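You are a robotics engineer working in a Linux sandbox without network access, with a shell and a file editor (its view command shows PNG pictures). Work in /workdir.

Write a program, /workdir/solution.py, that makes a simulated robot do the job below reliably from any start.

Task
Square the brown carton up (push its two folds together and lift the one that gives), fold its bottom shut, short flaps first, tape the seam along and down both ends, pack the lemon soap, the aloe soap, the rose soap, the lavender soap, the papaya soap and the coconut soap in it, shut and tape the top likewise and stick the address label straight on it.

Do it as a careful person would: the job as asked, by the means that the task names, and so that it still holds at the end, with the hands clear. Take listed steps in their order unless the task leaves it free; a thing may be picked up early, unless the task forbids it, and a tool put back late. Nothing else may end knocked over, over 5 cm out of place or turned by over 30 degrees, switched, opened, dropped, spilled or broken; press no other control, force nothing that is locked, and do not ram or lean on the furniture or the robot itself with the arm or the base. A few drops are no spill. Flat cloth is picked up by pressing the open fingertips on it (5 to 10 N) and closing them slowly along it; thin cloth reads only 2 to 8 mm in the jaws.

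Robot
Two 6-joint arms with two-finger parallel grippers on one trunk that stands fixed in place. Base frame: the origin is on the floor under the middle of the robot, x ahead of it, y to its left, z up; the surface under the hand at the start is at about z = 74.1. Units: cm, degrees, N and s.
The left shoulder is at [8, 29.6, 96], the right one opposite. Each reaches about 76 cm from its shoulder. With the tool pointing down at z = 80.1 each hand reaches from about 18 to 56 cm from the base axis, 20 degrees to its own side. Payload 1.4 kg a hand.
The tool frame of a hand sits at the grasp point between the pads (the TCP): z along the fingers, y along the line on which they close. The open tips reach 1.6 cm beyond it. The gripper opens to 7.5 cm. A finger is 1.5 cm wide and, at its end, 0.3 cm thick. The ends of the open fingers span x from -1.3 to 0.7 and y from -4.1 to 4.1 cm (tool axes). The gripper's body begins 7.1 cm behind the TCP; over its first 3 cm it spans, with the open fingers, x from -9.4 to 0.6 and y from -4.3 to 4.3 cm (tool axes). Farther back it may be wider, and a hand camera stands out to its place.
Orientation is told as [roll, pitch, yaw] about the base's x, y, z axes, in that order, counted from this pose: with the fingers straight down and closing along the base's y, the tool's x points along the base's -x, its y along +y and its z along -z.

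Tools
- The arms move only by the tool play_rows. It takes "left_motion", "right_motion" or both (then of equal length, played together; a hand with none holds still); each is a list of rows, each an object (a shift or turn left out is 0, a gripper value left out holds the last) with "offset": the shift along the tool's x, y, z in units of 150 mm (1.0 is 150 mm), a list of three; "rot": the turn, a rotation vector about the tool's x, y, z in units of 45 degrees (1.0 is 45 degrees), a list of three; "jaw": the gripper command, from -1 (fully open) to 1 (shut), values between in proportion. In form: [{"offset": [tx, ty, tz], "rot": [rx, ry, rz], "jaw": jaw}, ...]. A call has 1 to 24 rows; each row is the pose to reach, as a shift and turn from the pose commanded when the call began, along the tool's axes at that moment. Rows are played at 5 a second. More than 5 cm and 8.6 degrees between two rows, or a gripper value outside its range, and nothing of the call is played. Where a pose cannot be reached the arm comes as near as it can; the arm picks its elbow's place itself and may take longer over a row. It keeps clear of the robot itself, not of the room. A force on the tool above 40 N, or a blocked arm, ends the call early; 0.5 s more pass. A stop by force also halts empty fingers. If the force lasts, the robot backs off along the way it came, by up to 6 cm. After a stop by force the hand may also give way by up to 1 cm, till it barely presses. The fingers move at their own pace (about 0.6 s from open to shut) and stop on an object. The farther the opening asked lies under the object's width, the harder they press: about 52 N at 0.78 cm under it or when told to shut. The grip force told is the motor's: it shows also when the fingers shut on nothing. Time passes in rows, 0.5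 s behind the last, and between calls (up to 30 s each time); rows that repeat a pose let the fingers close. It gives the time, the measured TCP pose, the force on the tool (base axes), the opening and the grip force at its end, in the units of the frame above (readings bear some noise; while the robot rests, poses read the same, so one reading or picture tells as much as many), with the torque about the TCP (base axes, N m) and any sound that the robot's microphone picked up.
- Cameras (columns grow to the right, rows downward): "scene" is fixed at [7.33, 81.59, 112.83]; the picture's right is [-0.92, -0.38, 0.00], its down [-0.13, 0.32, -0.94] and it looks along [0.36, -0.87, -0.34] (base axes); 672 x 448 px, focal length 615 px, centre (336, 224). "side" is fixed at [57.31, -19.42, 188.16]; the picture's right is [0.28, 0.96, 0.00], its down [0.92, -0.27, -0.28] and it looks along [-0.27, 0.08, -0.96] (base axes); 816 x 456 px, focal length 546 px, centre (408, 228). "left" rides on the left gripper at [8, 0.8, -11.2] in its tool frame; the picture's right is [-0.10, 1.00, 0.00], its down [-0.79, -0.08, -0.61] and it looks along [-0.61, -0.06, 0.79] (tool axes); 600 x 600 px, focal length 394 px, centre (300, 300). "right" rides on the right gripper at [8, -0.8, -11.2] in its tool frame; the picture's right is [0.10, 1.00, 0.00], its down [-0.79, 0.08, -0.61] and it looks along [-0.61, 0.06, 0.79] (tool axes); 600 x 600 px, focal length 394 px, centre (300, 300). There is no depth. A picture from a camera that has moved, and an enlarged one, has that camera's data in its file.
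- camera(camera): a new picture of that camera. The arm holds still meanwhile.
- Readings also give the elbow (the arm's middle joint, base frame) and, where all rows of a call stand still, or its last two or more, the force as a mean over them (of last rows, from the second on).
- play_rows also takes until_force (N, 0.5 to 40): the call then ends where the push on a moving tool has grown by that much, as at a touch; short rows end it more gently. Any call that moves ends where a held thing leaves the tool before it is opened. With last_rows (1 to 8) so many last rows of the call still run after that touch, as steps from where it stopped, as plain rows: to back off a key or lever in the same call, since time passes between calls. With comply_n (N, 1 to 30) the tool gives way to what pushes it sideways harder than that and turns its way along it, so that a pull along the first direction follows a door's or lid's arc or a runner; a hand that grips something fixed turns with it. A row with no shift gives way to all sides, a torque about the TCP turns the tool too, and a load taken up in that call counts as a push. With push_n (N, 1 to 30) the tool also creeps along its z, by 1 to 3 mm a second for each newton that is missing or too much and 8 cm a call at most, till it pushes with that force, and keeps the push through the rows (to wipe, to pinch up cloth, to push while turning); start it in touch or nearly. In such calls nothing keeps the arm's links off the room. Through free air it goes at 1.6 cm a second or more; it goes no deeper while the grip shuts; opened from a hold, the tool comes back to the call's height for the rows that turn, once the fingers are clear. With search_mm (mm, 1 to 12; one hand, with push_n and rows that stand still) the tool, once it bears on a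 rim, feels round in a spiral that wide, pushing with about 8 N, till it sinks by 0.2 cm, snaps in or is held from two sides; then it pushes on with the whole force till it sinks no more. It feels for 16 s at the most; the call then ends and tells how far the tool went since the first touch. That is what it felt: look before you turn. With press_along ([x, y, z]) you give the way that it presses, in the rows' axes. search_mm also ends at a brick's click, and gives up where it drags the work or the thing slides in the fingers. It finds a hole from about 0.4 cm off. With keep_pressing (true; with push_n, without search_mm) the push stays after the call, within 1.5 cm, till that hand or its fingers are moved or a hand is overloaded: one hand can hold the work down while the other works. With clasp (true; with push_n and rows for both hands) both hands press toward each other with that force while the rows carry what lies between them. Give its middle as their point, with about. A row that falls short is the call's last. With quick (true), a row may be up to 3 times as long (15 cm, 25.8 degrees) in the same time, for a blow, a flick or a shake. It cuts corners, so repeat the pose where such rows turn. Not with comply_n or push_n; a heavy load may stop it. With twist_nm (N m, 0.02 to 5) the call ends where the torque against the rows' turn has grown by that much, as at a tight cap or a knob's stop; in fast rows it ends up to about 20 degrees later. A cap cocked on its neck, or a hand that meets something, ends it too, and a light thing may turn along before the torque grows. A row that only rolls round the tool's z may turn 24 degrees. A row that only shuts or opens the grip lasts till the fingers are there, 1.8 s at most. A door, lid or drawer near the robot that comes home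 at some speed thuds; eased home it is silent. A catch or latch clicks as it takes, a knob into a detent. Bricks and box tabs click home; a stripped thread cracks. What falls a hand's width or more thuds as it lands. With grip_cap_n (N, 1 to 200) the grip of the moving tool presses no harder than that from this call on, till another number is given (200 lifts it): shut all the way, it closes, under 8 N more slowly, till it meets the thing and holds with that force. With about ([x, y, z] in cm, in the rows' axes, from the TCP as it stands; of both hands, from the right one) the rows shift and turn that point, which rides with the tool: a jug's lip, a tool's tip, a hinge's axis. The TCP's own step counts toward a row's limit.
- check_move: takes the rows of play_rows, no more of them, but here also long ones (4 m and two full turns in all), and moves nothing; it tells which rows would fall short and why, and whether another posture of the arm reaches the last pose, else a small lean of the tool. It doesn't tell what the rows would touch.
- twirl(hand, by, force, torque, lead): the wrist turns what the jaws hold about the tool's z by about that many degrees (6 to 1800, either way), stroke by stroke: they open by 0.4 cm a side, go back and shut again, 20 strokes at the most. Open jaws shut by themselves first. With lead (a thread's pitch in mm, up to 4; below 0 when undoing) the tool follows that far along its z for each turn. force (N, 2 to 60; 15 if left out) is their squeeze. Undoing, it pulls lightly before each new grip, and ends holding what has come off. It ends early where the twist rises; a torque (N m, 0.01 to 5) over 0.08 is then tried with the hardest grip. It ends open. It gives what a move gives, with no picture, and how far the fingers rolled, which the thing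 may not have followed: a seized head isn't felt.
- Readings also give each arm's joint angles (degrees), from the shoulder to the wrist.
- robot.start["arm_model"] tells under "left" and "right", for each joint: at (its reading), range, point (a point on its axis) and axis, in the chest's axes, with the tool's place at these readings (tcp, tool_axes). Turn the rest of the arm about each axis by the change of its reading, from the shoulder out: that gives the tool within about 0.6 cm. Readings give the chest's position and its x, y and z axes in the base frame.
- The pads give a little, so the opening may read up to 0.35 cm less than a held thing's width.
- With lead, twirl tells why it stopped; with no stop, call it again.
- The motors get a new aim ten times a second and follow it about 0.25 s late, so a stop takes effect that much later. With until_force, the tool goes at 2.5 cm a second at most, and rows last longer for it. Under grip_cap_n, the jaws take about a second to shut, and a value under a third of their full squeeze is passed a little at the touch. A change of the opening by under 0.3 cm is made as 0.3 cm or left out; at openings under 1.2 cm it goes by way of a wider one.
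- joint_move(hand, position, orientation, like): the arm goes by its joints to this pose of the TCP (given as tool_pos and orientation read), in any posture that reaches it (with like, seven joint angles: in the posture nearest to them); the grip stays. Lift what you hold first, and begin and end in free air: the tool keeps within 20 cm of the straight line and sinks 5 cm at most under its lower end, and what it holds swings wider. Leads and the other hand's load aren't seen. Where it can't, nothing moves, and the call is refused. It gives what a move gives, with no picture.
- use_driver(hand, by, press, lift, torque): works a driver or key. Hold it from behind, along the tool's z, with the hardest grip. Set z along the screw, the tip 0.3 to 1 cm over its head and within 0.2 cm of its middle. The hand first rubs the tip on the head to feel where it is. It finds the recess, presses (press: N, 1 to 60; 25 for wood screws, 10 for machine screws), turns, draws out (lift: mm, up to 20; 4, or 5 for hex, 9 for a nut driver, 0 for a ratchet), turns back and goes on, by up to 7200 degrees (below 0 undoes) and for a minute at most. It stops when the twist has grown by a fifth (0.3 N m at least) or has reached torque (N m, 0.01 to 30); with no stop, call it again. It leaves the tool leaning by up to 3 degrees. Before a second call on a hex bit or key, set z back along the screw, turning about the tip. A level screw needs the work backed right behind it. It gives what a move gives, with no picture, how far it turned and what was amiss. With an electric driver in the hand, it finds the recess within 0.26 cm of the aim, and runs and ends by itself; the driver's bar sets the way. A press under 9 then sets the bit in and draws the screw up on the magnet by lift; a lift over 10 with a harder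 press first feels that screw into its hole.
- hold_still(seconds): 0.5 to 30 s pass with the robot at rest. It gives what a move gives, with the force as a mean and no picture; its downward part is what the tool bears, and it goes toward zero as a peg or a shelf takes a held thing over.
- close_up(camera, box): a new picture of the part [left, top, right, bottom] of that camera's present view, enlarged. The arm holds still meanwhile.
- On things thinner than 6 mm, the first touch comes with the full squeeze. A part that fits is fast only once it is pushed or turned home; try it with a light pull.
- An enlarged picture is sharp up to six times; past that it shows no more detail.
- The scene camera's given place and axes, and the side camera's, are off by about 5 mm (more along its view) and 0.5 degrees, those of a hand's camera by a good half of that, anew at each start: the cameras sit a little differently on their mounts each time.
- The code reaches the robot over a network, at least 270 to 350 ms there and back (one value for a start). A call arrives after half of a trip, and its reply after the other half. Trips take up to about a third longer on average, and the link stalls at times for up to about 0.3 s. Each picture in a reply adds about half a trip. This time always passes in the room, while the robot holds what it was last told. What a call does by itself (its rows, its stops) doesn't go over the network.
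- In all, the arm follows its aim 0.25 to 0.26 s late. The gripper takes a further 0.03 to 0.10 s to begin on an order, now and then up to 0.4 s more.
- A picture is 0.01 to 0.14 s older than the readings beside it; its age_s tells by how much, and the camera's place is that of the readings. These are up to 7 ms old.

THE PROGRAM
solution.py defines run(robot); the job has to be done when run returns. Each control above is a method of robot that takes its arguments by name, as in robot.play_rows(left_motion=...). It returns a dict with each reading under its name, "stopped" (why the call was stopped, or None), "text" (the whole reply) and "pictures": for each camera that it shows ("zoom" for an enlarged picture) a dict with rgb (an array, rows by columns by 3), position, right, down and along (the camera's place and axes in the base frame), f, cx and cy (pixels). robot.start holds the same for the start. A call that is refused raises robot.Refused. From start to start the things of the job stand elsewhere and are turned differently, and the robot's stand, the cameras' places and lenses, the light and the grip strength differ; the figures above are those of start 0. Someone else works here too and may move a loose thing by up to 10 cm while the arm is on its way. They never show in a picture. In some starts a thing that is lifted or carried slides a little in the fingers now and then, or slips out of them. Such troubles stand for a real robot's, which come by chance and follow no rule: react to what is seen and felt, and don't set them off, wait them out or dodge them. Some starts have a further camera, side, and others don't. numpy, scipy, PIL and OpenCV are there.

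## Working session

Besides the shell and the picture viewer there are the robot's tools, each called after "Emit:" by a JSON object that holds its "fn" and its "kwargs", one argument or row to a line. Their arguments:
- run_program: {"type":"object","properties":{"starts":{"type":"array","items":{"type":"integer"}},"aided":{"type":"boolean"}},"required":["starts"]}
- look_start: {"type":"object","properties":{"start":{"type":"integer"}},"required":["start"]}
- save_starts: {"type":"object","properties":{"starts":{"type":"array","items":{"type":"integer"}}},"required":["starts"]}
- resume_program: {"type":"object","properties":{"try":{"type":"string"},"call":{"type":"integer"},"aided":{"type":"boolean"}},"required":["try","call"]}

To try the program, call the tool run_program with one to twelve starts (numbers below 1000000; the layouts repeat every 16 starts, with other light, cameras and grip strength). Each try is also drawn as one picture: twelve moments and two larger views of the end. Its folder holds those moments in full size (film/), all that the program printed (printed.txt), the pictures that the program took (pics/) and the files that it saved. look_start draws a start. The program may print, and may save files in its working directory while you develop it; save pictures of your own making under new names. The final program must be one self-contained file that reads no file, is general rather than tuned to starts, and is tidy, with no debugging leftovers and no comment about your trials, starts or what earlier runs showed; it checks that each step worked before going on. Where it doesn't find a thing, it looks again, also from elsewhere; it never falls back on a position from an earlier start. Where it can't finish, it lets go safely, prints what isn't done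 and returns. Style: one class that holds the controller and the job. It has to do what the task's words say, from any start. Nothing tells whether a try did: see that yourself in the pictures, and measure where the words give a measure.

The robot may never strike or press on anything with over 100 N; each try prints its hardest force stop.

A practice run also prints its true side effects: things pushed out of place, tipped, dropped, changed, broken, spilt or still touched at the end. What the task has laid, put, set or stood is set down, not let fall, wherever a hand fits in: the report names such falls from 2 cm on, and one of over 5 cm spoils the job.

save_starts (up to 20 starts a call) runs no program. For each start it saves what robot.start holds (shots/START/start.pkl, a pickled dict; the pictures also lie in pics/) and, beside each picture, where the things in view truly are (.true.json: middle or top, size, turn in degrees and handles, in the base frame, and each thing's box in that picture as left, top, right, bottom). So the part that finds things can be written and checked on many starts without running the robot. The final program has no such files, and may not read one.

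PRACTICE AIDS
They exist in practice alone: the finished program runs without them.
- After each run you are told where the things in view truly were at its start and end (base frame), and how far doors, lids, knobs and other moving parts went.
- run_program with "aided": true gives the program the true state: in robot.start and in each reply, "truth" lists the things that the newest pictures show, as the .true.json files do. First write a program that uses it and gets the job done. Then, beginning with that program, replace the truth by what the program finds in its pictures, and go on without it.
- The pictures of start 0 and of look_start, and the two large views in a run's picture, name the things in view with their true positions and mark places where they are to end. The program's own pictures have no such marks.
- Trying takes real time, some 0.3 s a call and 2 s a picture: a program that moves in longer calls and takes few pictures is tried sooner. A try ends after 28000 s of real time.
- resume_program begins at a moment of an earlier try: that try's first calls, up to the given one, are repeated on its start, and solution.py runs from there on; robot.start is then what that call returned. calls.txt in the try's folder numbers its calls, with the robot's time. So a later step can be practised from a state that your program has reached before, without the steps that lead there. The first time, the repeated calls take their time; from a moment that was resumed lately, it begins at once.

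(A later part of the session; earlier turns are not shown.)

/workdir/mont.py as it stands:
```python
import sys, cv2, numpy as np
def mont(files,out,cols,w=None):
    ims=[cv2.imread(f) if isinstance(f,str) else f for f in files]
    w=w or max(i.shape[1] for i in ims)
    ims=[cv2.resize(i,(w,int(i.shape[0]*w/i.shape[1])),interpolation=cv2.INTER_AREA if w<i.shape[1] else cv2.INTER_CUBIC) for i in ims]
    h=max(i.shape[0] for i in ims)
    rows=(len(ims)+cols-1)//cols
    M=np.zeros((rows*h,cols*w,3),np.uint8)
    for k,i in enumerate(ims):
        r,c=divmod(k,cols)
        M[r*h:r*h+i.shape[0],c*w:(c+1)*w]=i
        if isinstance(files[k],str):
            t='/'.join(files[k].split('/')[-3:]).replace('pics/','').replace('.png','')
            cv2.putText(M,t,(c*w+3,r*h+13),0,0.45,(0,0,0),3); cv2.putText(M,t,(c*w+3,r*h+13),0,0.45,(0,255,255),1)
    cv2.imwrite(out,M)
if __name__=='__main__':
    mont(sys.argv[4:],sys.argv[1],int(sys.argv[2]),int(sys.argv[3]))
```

View /workdir/tmp/m1.png

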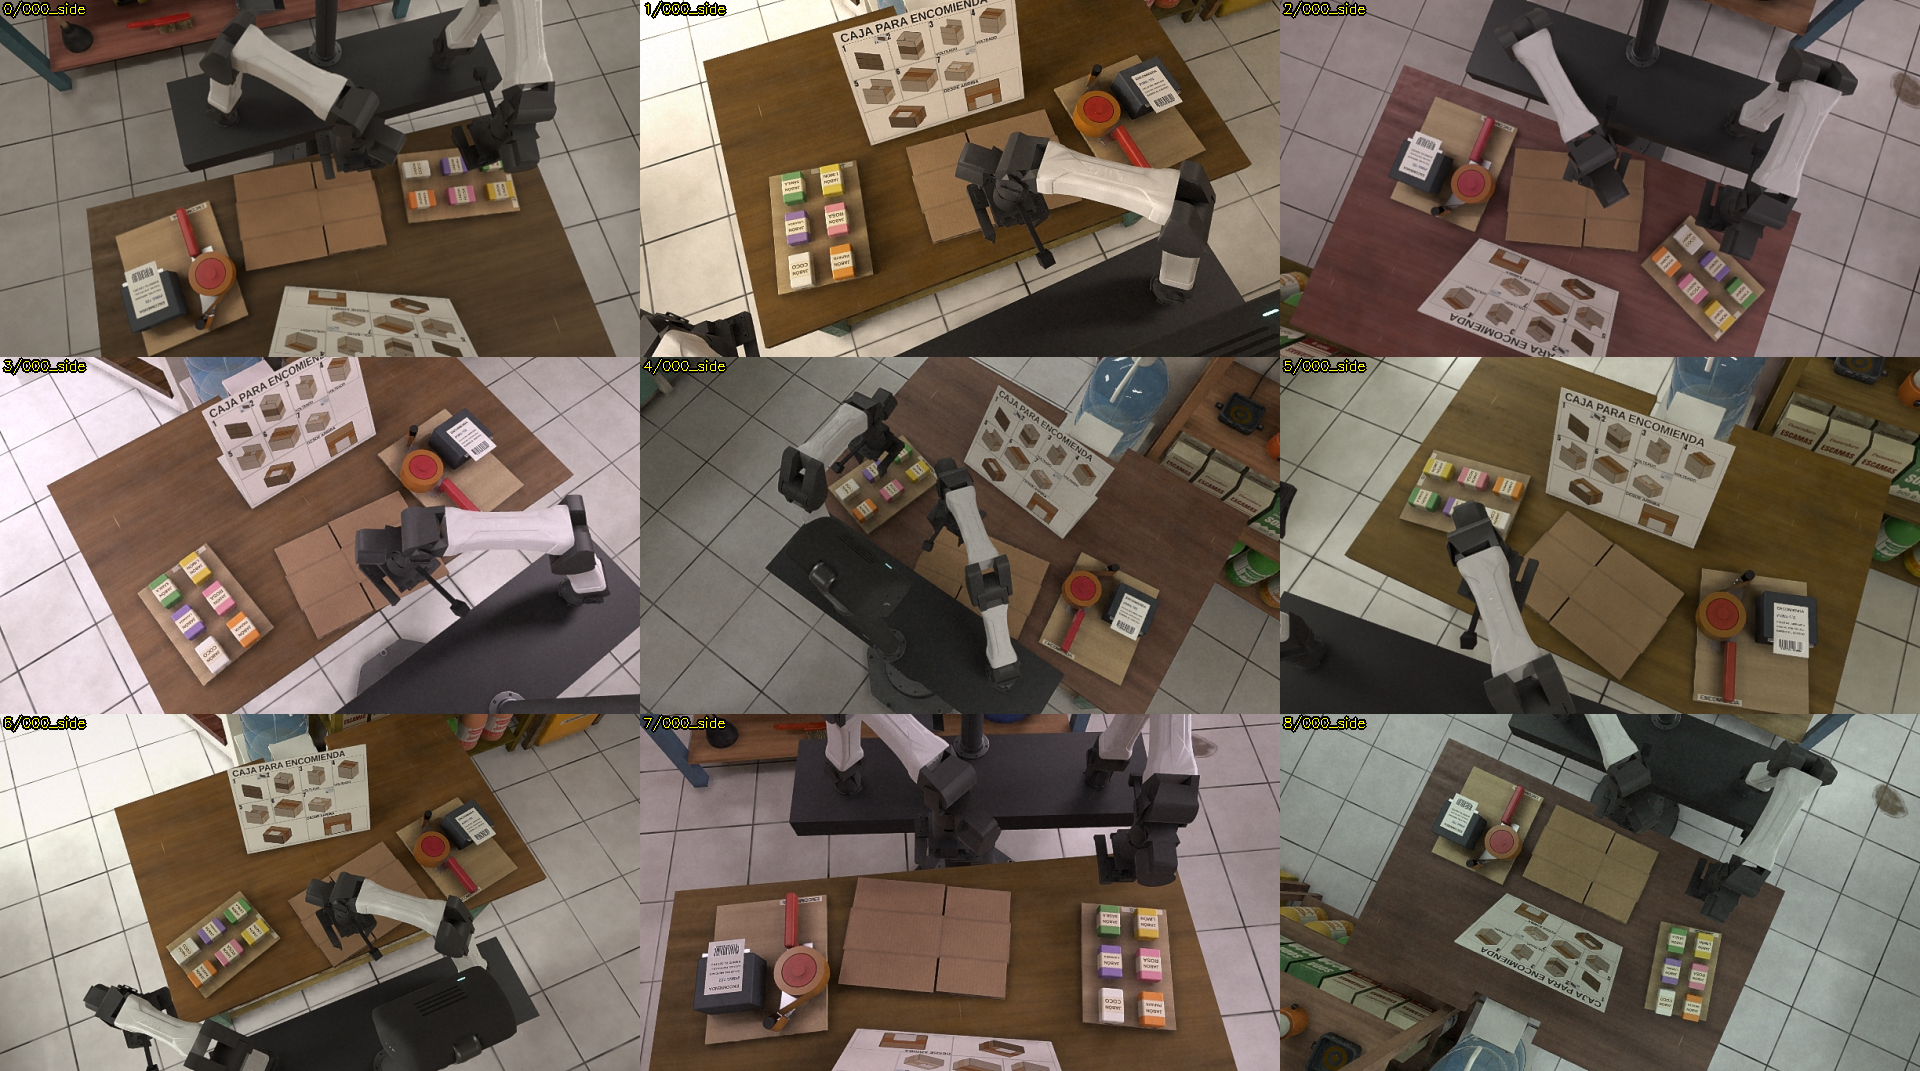

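View /workdir/tmp/m2.png

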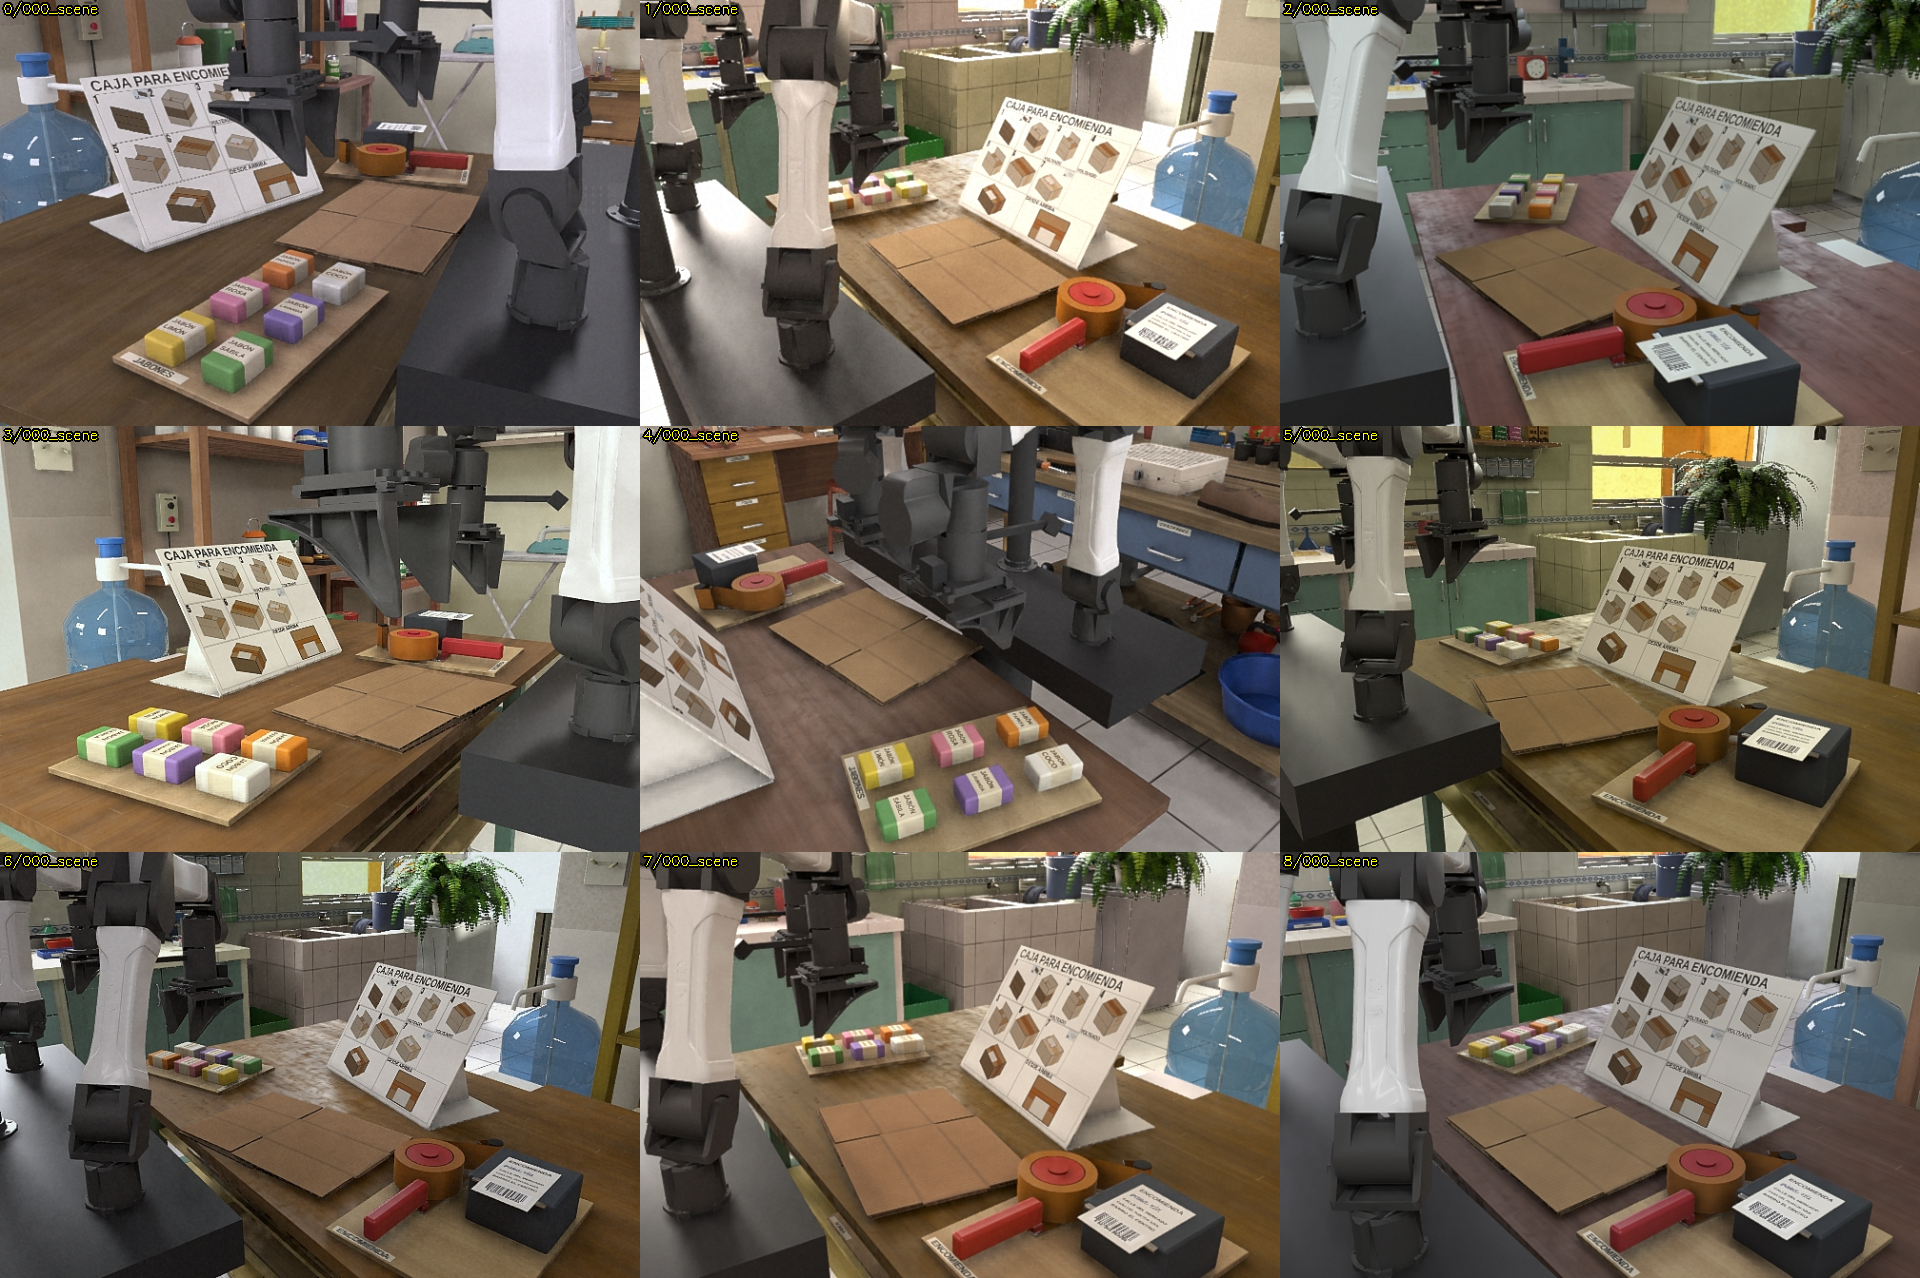

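```bash
cd /workdir; cat > solution.py <<'E'
import numpy as np
def run(robot):
    print(robot.start.get('truth'))
    for cam,box in [('scene',[335,90,545,290]),('scene',[380,270,560,400]),('scene',[490,290,650,430]),('side',[530,60,670,230]),('side',[240,0,500,190]),('scene',[230,220,490,350])]:
        r=robot.close_up(camera=cam,box=box)
        print(r['text'], r['pictures']['zoom']['rgb'].shape, [k for k in r])
E
```

```text
(no output)
```

Emit:
{"fn": "run_program", "kwargs": {
  "starts": [1],
  "aided": true
}}

```text
start 1: the program ran to its end; ended at 3 s after 6 calls; force stops 0; side effects: none; picture: runs/002_start1/film.png
truly, at the start (base frame, cm): brown carton middle [48.4, -2.2, 75.5], turned -97.0 degrees; lemon soap middle [60.5, 26.4, 77.8], turned 79.0 degrees; brown carton inside top [44.0, -1.7, 83.7], turned -97.0 degrees; aloe soap middle [62.3, 35.5, 77.8], turned 79.0 degrees; rose soap middle [50.5, 28.4, 77.8], turned 79.0 degrees; lavender soap middle [52.3, 37.5, 77.8], turned 79.0 degrees; papaya soap middle [40.5, 30.5, 77.8], turned 79.0 degrees; coconut soap middle [42.4, 39.5, 77.8], turned 79.0 degrees; address label middle [48.8, -55.4, 83.9], turned -89.0 degrees; brown carton front bottom flap middle [39.4, -1.1, 75.5], turned to 0.0 degrees (shut 90.0, open 0.0); brown carton left bottom flap middle [40.1, 1.8, 76.2], turned to 0.0 degrees (shut 90.0, open 0.0); brown carton back bottom flap middle [37.4, -17.0, 76.4], turned to 0.0 degrees (shut 90.0, open 0.0); brown carton right bottom flap middle [37.4, -20.0, 75.8], turned to -0.0 degrees (shut 90.0, open 0.0); brown carton left wall middle [48.8, 0.8, 76.2], turned to 2.0 degrees (shut 90.0, open 0.0); brown carton back wall middle [46.5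, -18.1, 76.4], turned to 178.0 degrees (shut 90.0, open 0.0); brown carton right wall middle [46.1, -21.1, 75.8], turned to 2.0 degrees (shut 90.0, open 0.0)
truly, at the end (base frame, cm): brown carton middle [48.4, -2.2, 75.5], turned -97.0 degrees; lemon soap middle [60.5, 26.4, 77.8], turned 79.0 degrees; brown carton inside top [44.0, -1.7, 83.7], turned -97.0 degrees; aloe soap middle [62.3, 35.5, 77.8], turned 79.0 degrees; rose soap middle [50.5, 28.4, 77.8], turned 79.0 degrees; lavender soap middle [52.3, 37.5, 77.8], turned 79.0 degrees; papaya soap middle [40.5, 30.5, 77.8], turned 79.0 degrees; coconut soap middle [42.4, 39.5, 77.8], turned 79.0 degrees; address label middle [48.8, -55.4, 83.9], turned -89.0 degrees; brown carton front bottom flap middle [39.4, -1.1, 75.5], turned to 0.0 degrees (shut 90.0, open 0.0); brown carton left bottom flap middle [40.1, 1.8, 76.2], turned to 0.0 degrees (shut 90.0, open 0.0); brown carton back bottom flap middle [37.4, -17.0, 76.4], turned to 0.0 degrees (shut 90.0, open 0.0); brown carton right bottom flap middle [37.4, -20.0, 75.8], turned to -0.0 degrees (shut 90.0, open 0.0); brown carton left wall middle [48.8, 0.8, 76.2], turned to 2.0 degrees (shut 90.0, open 0.0); brown carton back wall middle [46.5, -18.1, 76.4], turned to 178.0 degrees (shut 90.0, open 0.0); brown carton right wall middle [46.1, -21.1, 75.8], turned to 2.0 degrees (shut 90.0, open 0.0)
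truly, parts that move: brown carton front bottom flap turns from 90 (shut) to 0 (open) degrees: 0 at the start, 0 to 0 on the way, 0 at the end; brown carton left bottom flap turns from 90 (shut) to 0 (open) degrees: 0 at the start, 0 to 0 on the way, 0 at the end; brown carton back bottom flap turns from 90 (shut) to 0 (open) degrees: 0 at the start, 0 to 0 on the way, 0 at the end; brown carton right bottom flap turns from 90 (shut) to 0 (open) degrees: -0 at the start, -0 to -0 on the way, -0 at the end; brown carton left wall turns from 90 (shut) to 0 (open) degrees: 2 at the start, 2 to 2 on the way, 2 at the end; brown carton back wall turns from 90 (shut) to 0 (open) degrees: 178 at the start, 178 to 178 on the way, 178 at the end; brown carton right wall turns from 90 (shut) to 0 (open) degrees: 2 at the start, 2 to 2 on the way, 2 at the end
': 0, 'foot_top_z': [76.3, 79.3]}, {'name': 'address label', 'centre': [48.8, -55.4, 83.9], 'size': [7.6, 11.4, 0.0], 'yaw': -89.0, 'tilt': 0, 'foot_top_z': [83.9, 84.0]}, {'name': 'brown carton front bottom flap', 'centre': [39.4, -1.1, 75.5], 'handles': [[36.6, 2.8, 75.5]], 'moves': 'turns', 'axis': [0.12, 0.99, 0.0], 'pivot': [43.4, -1.6, 75.5], 'now': 0.0, 'shut_open': [90.0, 0.0]}, {'name': 'brown carton left bottom flap', 'centre': [40.1, 1.8, 76.2], 'handles': [[36.6, -0.3, 76.3]], 'moves': 'turns', 'axis': [-0.12, -0.99, 0.03], 'pivot': [44.2, 1.3, 76.2], 'now': 0.0, 'shut_open': [90.0, 0.0]}, {'name': 'brown carton back bottom flap', 'centre': [37.4, -17.0, 76.4], 'handles': [[33.8, -20.1, 76.4]], 'moves': 'turns', 'axis': [-0.12, -0.99, 0.0], 'pivot': [41.4, -17.5, 76.4], 'now': 0.0, 'shut_open': [90.0, 0.0]}, {'name': 'brown carton right bottom flap', 'centre': [37.4, -20.0, 75.8], 'handles': [[34.5, -17.1, 75.7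]], 'moves': 'turns', 'axis': [0.12, 0.99, -0.03], 'pivot': [41.4, -20.5, 75.8], 'now': -0.0, 'shut_open': [90.0, 0.0]}, {'name': 'brown carton left wall', 'centre': [48.8, 0.8, 76.2], 'moves': 'turns', 'axis': [-0.99, 0.12, 0.0], 'pivot': [47.8, -7.2, 76.3], 'now': 2.0, 'shut_open': [90.0, 0.0]}, {'name': 'brown carton back wall', 'centre': [46.5, -18.1, 76.4], 'moves': 'turns', 'axis': [-0.99, 0.12, 0.0], 'pivot': [45.1, -29.0, 76.2], 'now': 178.0, 'shut_open': [90.0, 0.0]}, {'name': 'brown carton right wall', 'centre': [46.1, -21.1, 75.8], 'moves': 'turns', 'axis': [-0.99, 0.12, 0.0], 'pivot': [47.1, -13.1, 75.7], 'now': 2.0, 'shut_open': [90.0, 0.0]}]
2.24 times; it has an f, cx and cy of its own (448, 672, 3) ['stopped', 'text', '2.24 times; it has an f, cx and cy of its own', 'truth', 'pictures']
3.45 times; it has an f, cx and cy of its own (448, 672, 3) ['stopped', 'text', '3.45 times; it has an f, cx and cy of its own', 'truth', 'pictures']
3.20 times; it has an f, cx and cy of its own (448, 672, 3) ['stopped', 'text', '3.20 times; it has an f, cx and cy of its own', 'truth', 'pictures']
2.68 times; it has an f, cx and cy of its own (456, 816, 3) ['stopped', 'text', '2.68 times; it has an f, cx and cy of its own', 'truth', 'pictures']
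2.40 times; it has an f, cx and cy of its own (456, 816, 3) ['stopped', 'text', '2.40 times; it has an f, cx and cy of its own', 'truth', 'pictures']
2.58 times; it has an f, cx and cy of its own (448, 672, 3) ['stopped', 'text', '2.58 times; it has an f, cx and cy of its own', 'truth', 'pictures']
```

```bash
cd /workdir; ls -R runs/002_start1 | head -50; cat runs/002_start1/calls.txt; python3 mont.py tmp/m1.png 2 900 runs/002_start1/pics/*zoom*.png
```

```text
runs/002_start1:
calls.txt
film
film.png
pics
printed.txt
solution.py

runs/002_start1/film:
00_0s.png
01_0s.png
02_0s.png
03_0s.png
04_0s.png
05_0s.png
06_3s.png
07_3s.png
08_3s.png
09_3s.png
10_3s.png
11_3s.png

runs/002_start1/pics:
000_left.json
000_left.png
000_right.json
000_right.png
000_scene.json
000_scene.png
000_side.json
000_side.png
001_zoom.json
001_zoom.png
002_zoom.json
002_zoom.png
003_zoom.json
003_zoom.png
004_zoom.json
004_zoom.png
005_zoom.json
005_zoom.png
006_zoom.json
006_zoom.png
1 0.2 s close_up
2 0.7 s close_up
3 1.2 s close_up
4 1.8 s close_up
5 2.3 s close_up
6 2.7 s close_up
```

View /workdir/tmp/m1.png

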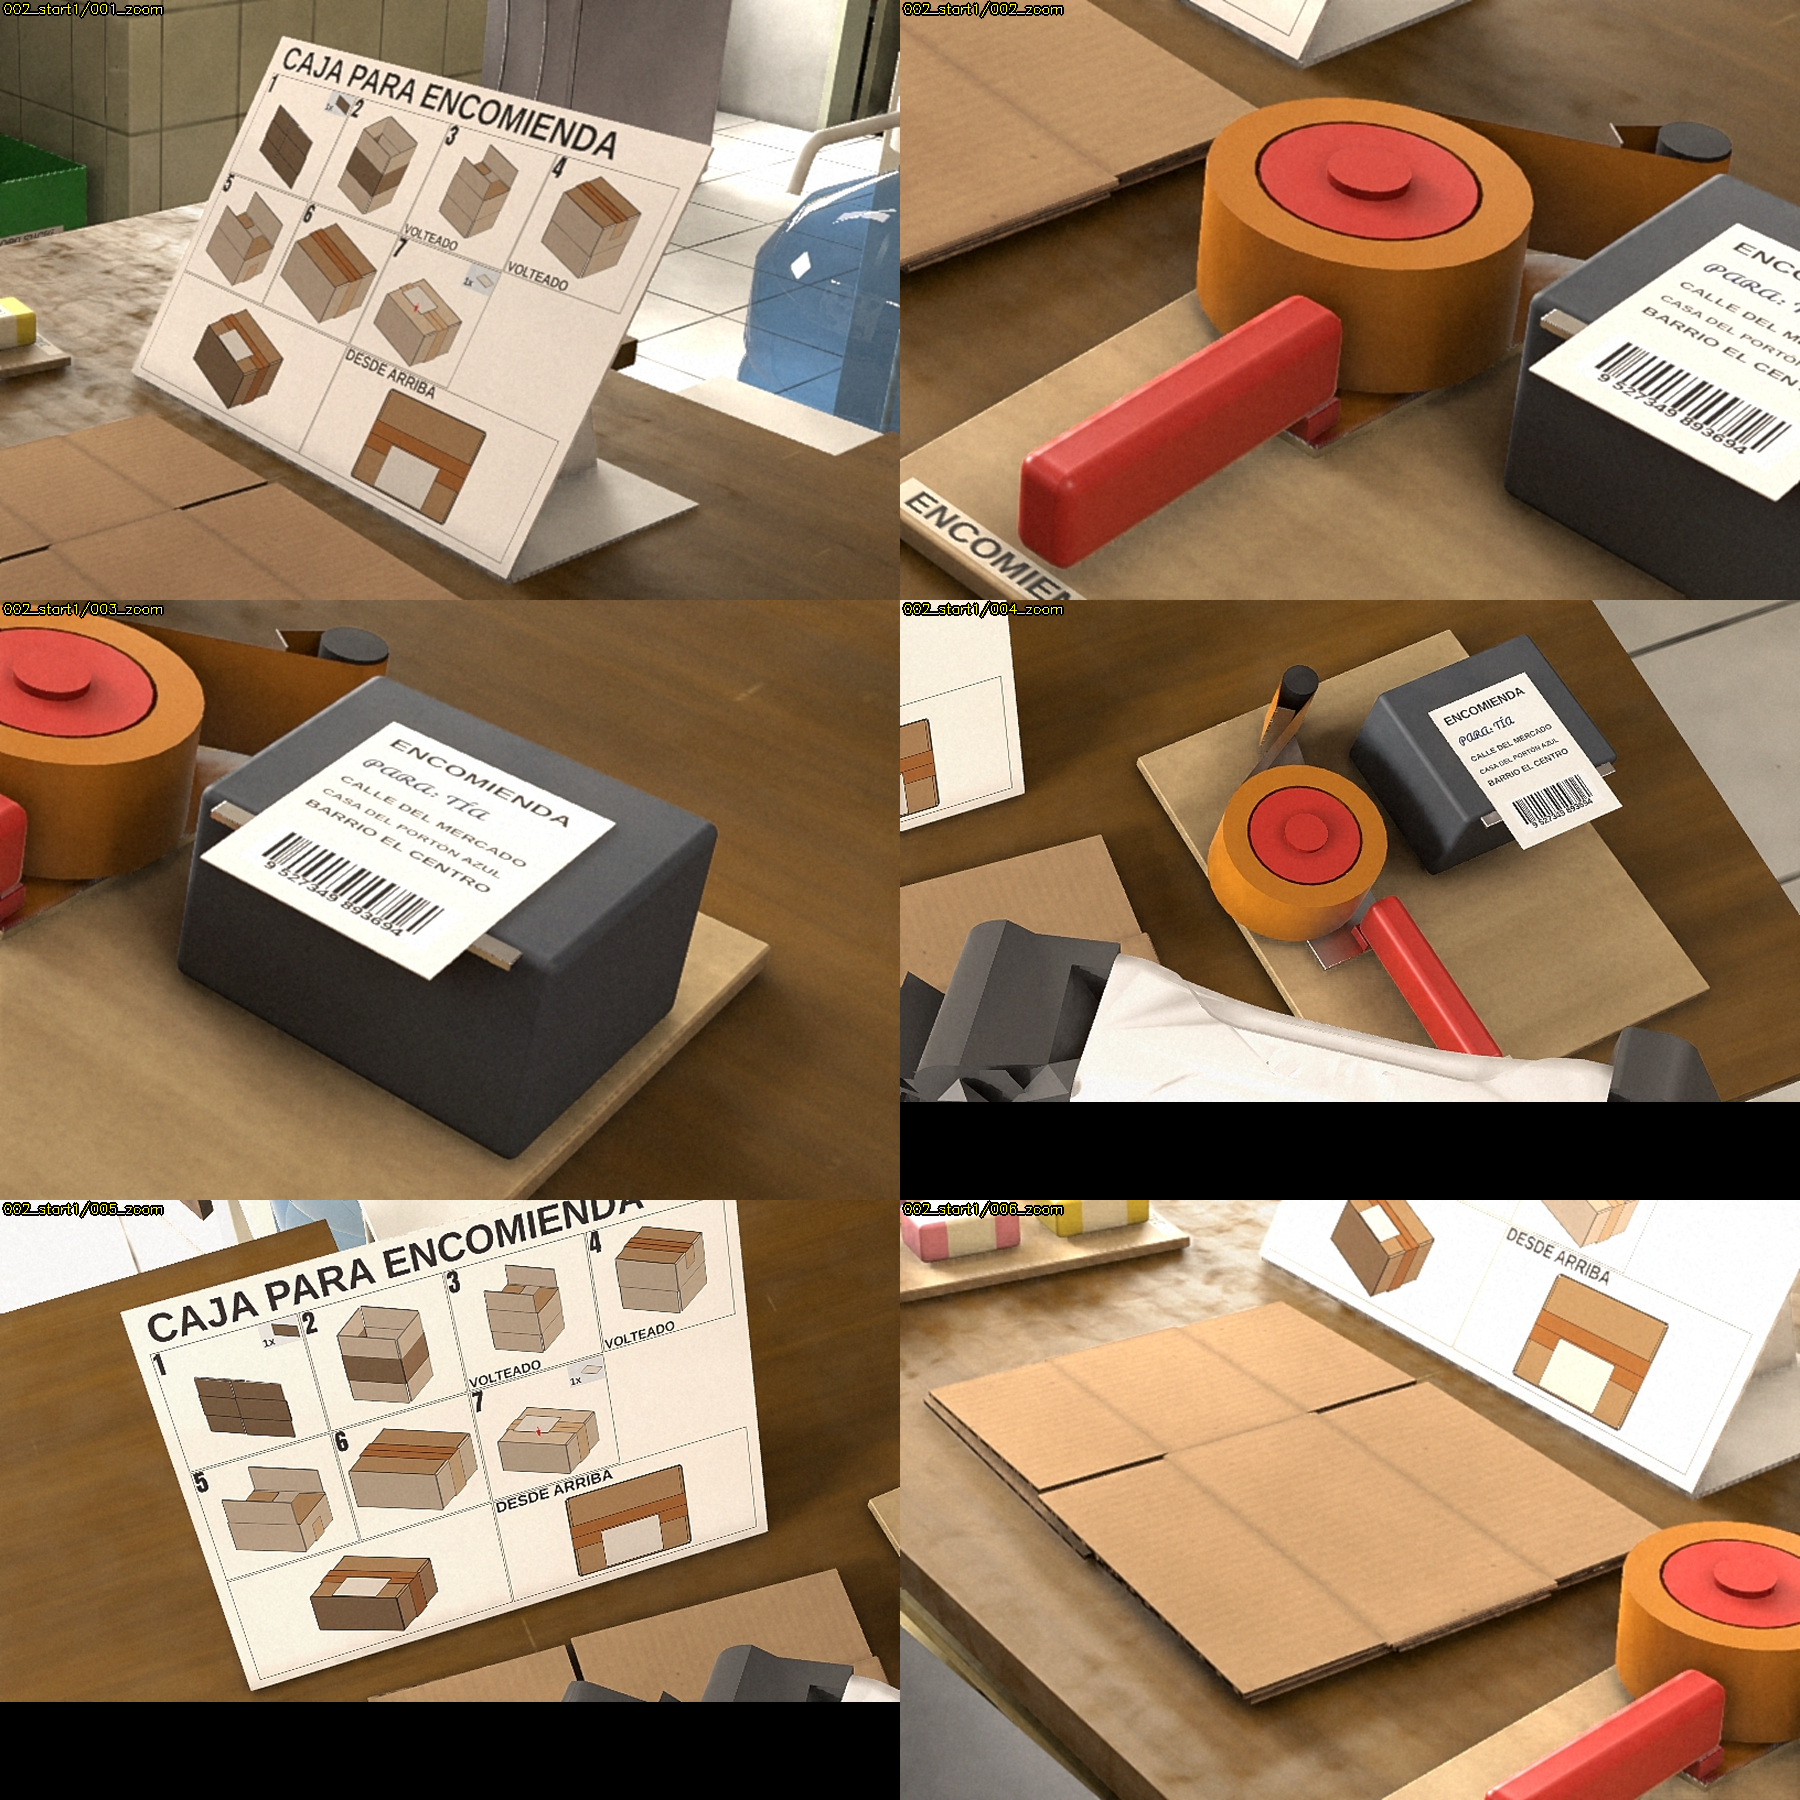

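```bash
cd /workdir
cat > solution.py <<'E'
import numpy as np, os, sys
def run(robot):
    print(os.getcwd(), os.listdir('.'))
    r=robot.play_rows(right_motion=[{'offset':[-0.05*k,-0.2*k,0]} for k in range(1,15)])
    print(r['text'], list(r), list(r['pictures']))
    r=robot.check_move(right_motion=[{'offset':[-3,0,0]}])
    print(r['text'], list(r))
    r=robot.camera(camera='right')
    print(r['text'], list(r))
    r=robot.play_rows(left_motion=[{'offset':[-0.08*k,0,0],'jaw':1} for k in range(1,11)])
    r=robot.play_rows(left_motion=[{'offset':[0,0,0.1*k]} for k in range(1,17)],until_force=5)
    print(r['text'], list(r))
    r=robot.hold_still(seconds=1)
    print(r['text'])
    r=robot.play_rows(left_motion=[{'offset':[0,0,-0.1*k]} for k in range(1,6)])
    print(r['text'])
    r=robot.joint_move(hand='left',position=[45,10,95],orientation=[0,-60,-30])
    print(r['text'])
    r=robot.camera(camera='scene')
    print('.'*10)
E
```

```text
(no output)
```

Emit:
{"fn": "run_program", "kwargs": {
  "starts": [2],
  "aided": true
}}

```text
start 2: the program ran to its end; ended at 21 s after 9 calls; force stops 0; side effects: none; picture: runs/003_start2/film.png
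truly, at the start (base frame, cm): brown carton middle [36.7, 3.7, 75.1], turned -76.0 degrees; lemon soap middle [55.4, 43.3, 77.6], turned 154.0 degrees; brown carton inside top [32.4, 2.5, 83.3], turned -76.0 degrees; aloe soap middle [47.7, 47.1, 77.6], turned 154.0 degrees; rose soap middle [51.0, 34.2, 77.6], turned 154.0 degrees; lavender soap middle [43.3, 38.0, 77.6], turned 154.0 degrees; papaya soap middle [46.5, 25.2, 77.6], turned 154.0 degrees; coconut soap middle [38.8, 28.9, 77.6], turned 154.0 degrees; address label middle [41.7, -47.0, 83.6], turned -92.0 degrees; brown carton left bottom flap middle [27.5, 4.4, 75.8], turned to 0.0 degrees (shut 90.0, open 0.0); brown carton front bottom flap middle [27.9, 1.4, 75.1], turned to 0.0 degrees (shut 90.0, open 0.0); brown carton left wall middle [36.0, 6.6, 75.8], turned to 2.0 degrees (shut 90.0, open 0.0); brown carton back bottom flap middle [31.8, -14.1, 76.1], turned to 0.0 degrees (shut 90.0, open 0.0); brown carton back wall middle [40.7, -11.8, 76.1], turned to 178.0 degrees (shut 90.0, open 0.0); brown carton right bottom flap middle [33.0, -16.9, 75.4], turned to -0.0 degrees (shut 90.0, open 0.0); brown carton left top flap middle [44.5, 8.7, 75.8], turned to 0.0 degrees (shut 90.0, open 0.0)
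truly, at the end (base frame, cm): brown carton middle [36.7, 3.7, 75.1], turned -76.0 degrees; lemon soap middle [55.4, 43.3, 77.6], turned 154.0 degrees; brown carton inside top [32.4, 2.5, 83.3], turned -76.0 degrees; aloe soap middle [47.7, 47.1, 77.6], turned 154.0 degrees; rose soap middle [51.0, 34.2, 77.6], turned 154.0 degrees; lavender soap middle [43.3, 38.0, 77.6], turned 154.0 degrees; papaya soap middle [46.5, 25.2, 77.6], turned 154.0 degrees; coconut soap middle [38.8, 28.9, 77.6], turned 154.0 degrees; address label middle [41.7, -47.0, 83.6], turned -92.0 degrees; brown carton left top flap middle [44.5, 8.7, 75.8], turned to 0.0 degrees (shut 90.0, open 0.0); label feeder middle [44.3, -47.0, 79.8], turned -92.0 degrees; brown carton front top flap middle [45.6, 5.9, 75.1], turned to 0.0 degrees (shut 90.0, open 0.0); brown carton left wall middle [36.0, 6.6, 75.8], turned to 2.0 degrees (shut 90.0, open 0.0); red tape gun middle [40.5, -33.0, 78.9], turned -2.0 degrees; packing tool board middle [40.4, -40.5, 75.5], turned -92.0 degrees; brown carton left bottom flap middle [27.5, 4.4, 75.8], turned to 0.0 degrees (shut 90.0, open 0.0)
truly, parts that move: brown carton left bottom flap turns from 90 (shut) to 0 (open) degrees: 0 at the start, 0 to 0 on the way, 0 at the end; brown carton front bottom flap turns from 90 (shut) to 0 (open) degrees: 0 at the start, 0 to 0 on the way, 0 at the end; brown carton left wall turns from 90 (shut) to 0 (open) degrees: 2 at the start, 2 to 2 on the way, 2 at the end; brown carton back bottom flap turns from 90 (shut) to 0 (open) degrees: 0 at the start, 0 to 0 on the way, 0 at the end; brown carton back wall turns from 90 (shut) to 0 (open) degrees: 178 at the start, 178 to 178 on the way, 178 at the end; brown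 carton right bottom flap turns from 90 (shut) to 0 (open) degrees: -0 at the start, -0 to -0 on the way, -0 at the end; brown carton left top flap turns from 90 (shut) to 0 (open) degrees: 0 at the start, 0 to 0 on the way, 0 at the end; brown carton front top flap turns from 90 (shut) to 0 (open) degrees: 0 at the start, 0 to 0 on the way, 0 at the end
eft_elbow', 'right_tool_pos', 'right_orientation', 'right_ft_force', 'right_torque', 'right_gripper_width', 'right_finger_force', 'right_joint angles', 'right_elbow', "left joints allow a turn about the tool's z of", 'chest position', 'chest axes', 'stopped in row 13 (left hand)', 'truth', 'pictures']
clock: 17.1
left_tool_pos: [38.71, 29.26, 80.66]
left_orientation: [0.1, -0.7, -0.1]
left_ft_force: [0.2, -0.2, 2.4]
left_mean force: [0.83, 0.25, 2.19]
left_torque: [0.0, 0.01, -0.01]
left_gripper_width: 0.0
left_finger_force: 39.2
left_joint angles: [1.2, 31.3, 0.0, 105.6, 42.4, 90.1, 1.1]
left_elbow: [21.71, 29.7, 118.49]
right_tool_pos: [37.68, -42.44, 97.64]
right_orientation: [-0.5, -0.1, 0.2]
right_ft_force: [-0.3, -1.0, -0.3]
right_mean force: [-0.14, 0.23, 0.23]
right_torque: [0.01, 0.04, -0.01]
right_gripper_width: 7.5
right_finger_force: 0.1
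right_joint angles: [-18.8, 24.3, 0.0, 75.8, 79.7, 90.4, -19.0]
right_elbow: [18.21, -34.1, 120.11]
chest position: [0.01, -0.01, 96.01]
chest axes: [[1.0, 0.0, 0.0], [0.0, 1.0, 0.0], [0.0, 0.0, 1.0]]
clock: 18.8
left_tool_pos: [38.0, 29.34, 87.37]
left_orientation: [0.2, 0.8, 0.0]
left_ft_force: [0.1, -0.5, -0.9]
left_torque: [0.0, -0.03, 0.03]
left_gripper_width: 0.0
left_finger_force: 39.2
left_joint angles: [1.1, 24.7, 0.0, 99.1, 57.0, 90.1, 1.1]
left_elbow: [19.0, 29.7, 120.0]
right_tool_pos: [37.68, -42.45, 97.64]
right_orientation: [-0.5, -0.1, 0.2]
right_ft_force: [0.4, 0.6, 0.6]
right_torque: [0.0, 0.0, 0.01]
right_gripper_width: 7.5
right_finger_force: 0.0
right_joint angles: [-18.8, 24.3, 0.0, 75.8, 79.7, 90.4, -19.0]
right_elbow: [18.18, -34.22, 120.1]
left joints allow a turn about the tool's z of: [120.0, -120.0]
chest position: [0.01, -0.01, 96.01]
chest axes: [[1.0, 0.0, 0.0], [0.0, 1.0, 0.0], [0.0, 0.0, 1.0]]
clock: 20.2
left_tool_pos: [45.24, 10.22, 94.67]
left_orientation: [-0.2, -59.2, -28.8]
left_ft_force: [1.1, 0.4, 0.3]
left_torque: [-0.01, 0.03, 0.02]
left_gripper_width: 0.0
left_finger_force: 40.0
left_joint angles: [25.8, 2.6, 0.0, 128.5, -10.2, 87.2, -1.5]
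left_elbow: [8.89, 28.58, 122.38]
right_tool_pos: [37.68, -42.45, 97.64]
right_orientation: [-0.5, -0.1, 0.2]
right_ft_force: [0.0, -0.1, 0.2]
right_torque: [0.01, -0.01, 0.0]
right_gripper_width: 7.5
right_finger_force: 0.3
right_joint angles: [-18.8, 24.3, 0.0, 75.8, 79.7, 90.4, -19.0]
right_elbow: [18.19, -34.1, 120.1]
chest position: [0.01, -0.01, 96.01]
chest axes: [[1.0, 0.0, 0.0], [0.0, 1.0, 0.0], [0.0, 0.0, 1.0]]
..........
```

```bash
cd /workdir; grep -v -E "elbow:|chest|torque:|finger_force:" runs/003_start2/printed.txt | cut -c1-700 | head -34; cat runs/003_start2/calls.txt; ls runs/003_start2/pics; python3 mont.py tmp/m1.png 2 800 runs/003_start2/pics/00[1-9]*.png
```

```text
/workdir/runs/003_start2 ['.link', 'solution.py', 'printed.txt', 'pics']
clock: 3.5
left_tool_pos: [26.32, 29.4, 97.53]
left_orientation: [0.1, -0.1, -0.1]
left_ft_force: [-0.1, -0.8, -0.1]
left_gripper_width: 7.5
left_joint angles: [1.5, -5.5, 0.0, 110.9, 74.5, 90.1, 1.4]
right_tool_pos: [37.65, -42.42, 97.63]
right_orientation: [-0.4, 0.0, 0.2]
right_ft_force: [-1.7, 0.6, -0.8]
right_gripper_width: 7.5
right_joint angles: [-18.8, 24.4, 0.0, 75.7, 79.8, 90.4, -19.1]
right joints allow a turn about the tool's z of: [140.0, -100.0]
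right hand would fall short: row 1 (row 1: joint 4 at its end (1 is at the shoulder); short by 39.5 cm and 0.0 degrees; no clear posture reaches the last pose from here) ['stopped', 'text', 'right hand would fall short', 'truth', 'pictures']
taken ['stopped', 'text', 'taken', 'truth', 'pictures']
clock: 15.3
left_tool_pos: [38.73, 29.29, 80.67]
left_orientation: [0.1, -0.7, 0.0]
left_ft_force: [1.1, -0.7, 2.4]
left_gripper_width: 0.0
left_joint angles: [1.1, 31.3, 0.0, 105.6, 42.3, 90.1, 1.1]
right_tool_pos: [37.68, -42.45, 97.64]
right_orientation: [-0.5, -0.1, 0.2]
right_ft_force: [0.0, -0.4, 0.6]
right_gripper_width: 7.5
right_joint angles: [-18.8, 24.3, 0.0, 75.8, 79.7, 90.4, -19.0]
left joints allow a turn about the tool's z of: [120.0, -120.0]
clock: 17.1
left_tool_pos: [38.71, 29.26, 80.66]
left_orientation: [0.1, -0.7, -0.1]
left_ft_force: [0.2, -0.2, 2.4]
left_mean force: [0.83, 0.25, 2.19]
left_gripper_width: 0.0
left_joint angles: [1.2, 31.3, 0.0, 105.6, 42.4, 90.1, 1.1]
1 3.5 s play_rows
2 3.8 s check_move
3 4.1 s camera
4 7.0 s play_rows
5 15.3 s play_rows
6 17.1 s hold_still
7 18.8 s play_rows
8 20.2 s joint_move
9 20.5 s camera
000_left.json
000_left.png
000_right.json
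000_right.png
000_scene.json
000_scene.png
000_side.json
000_side.png
003_right.json
003_right.png
011_scene.json
011_scene.png
```

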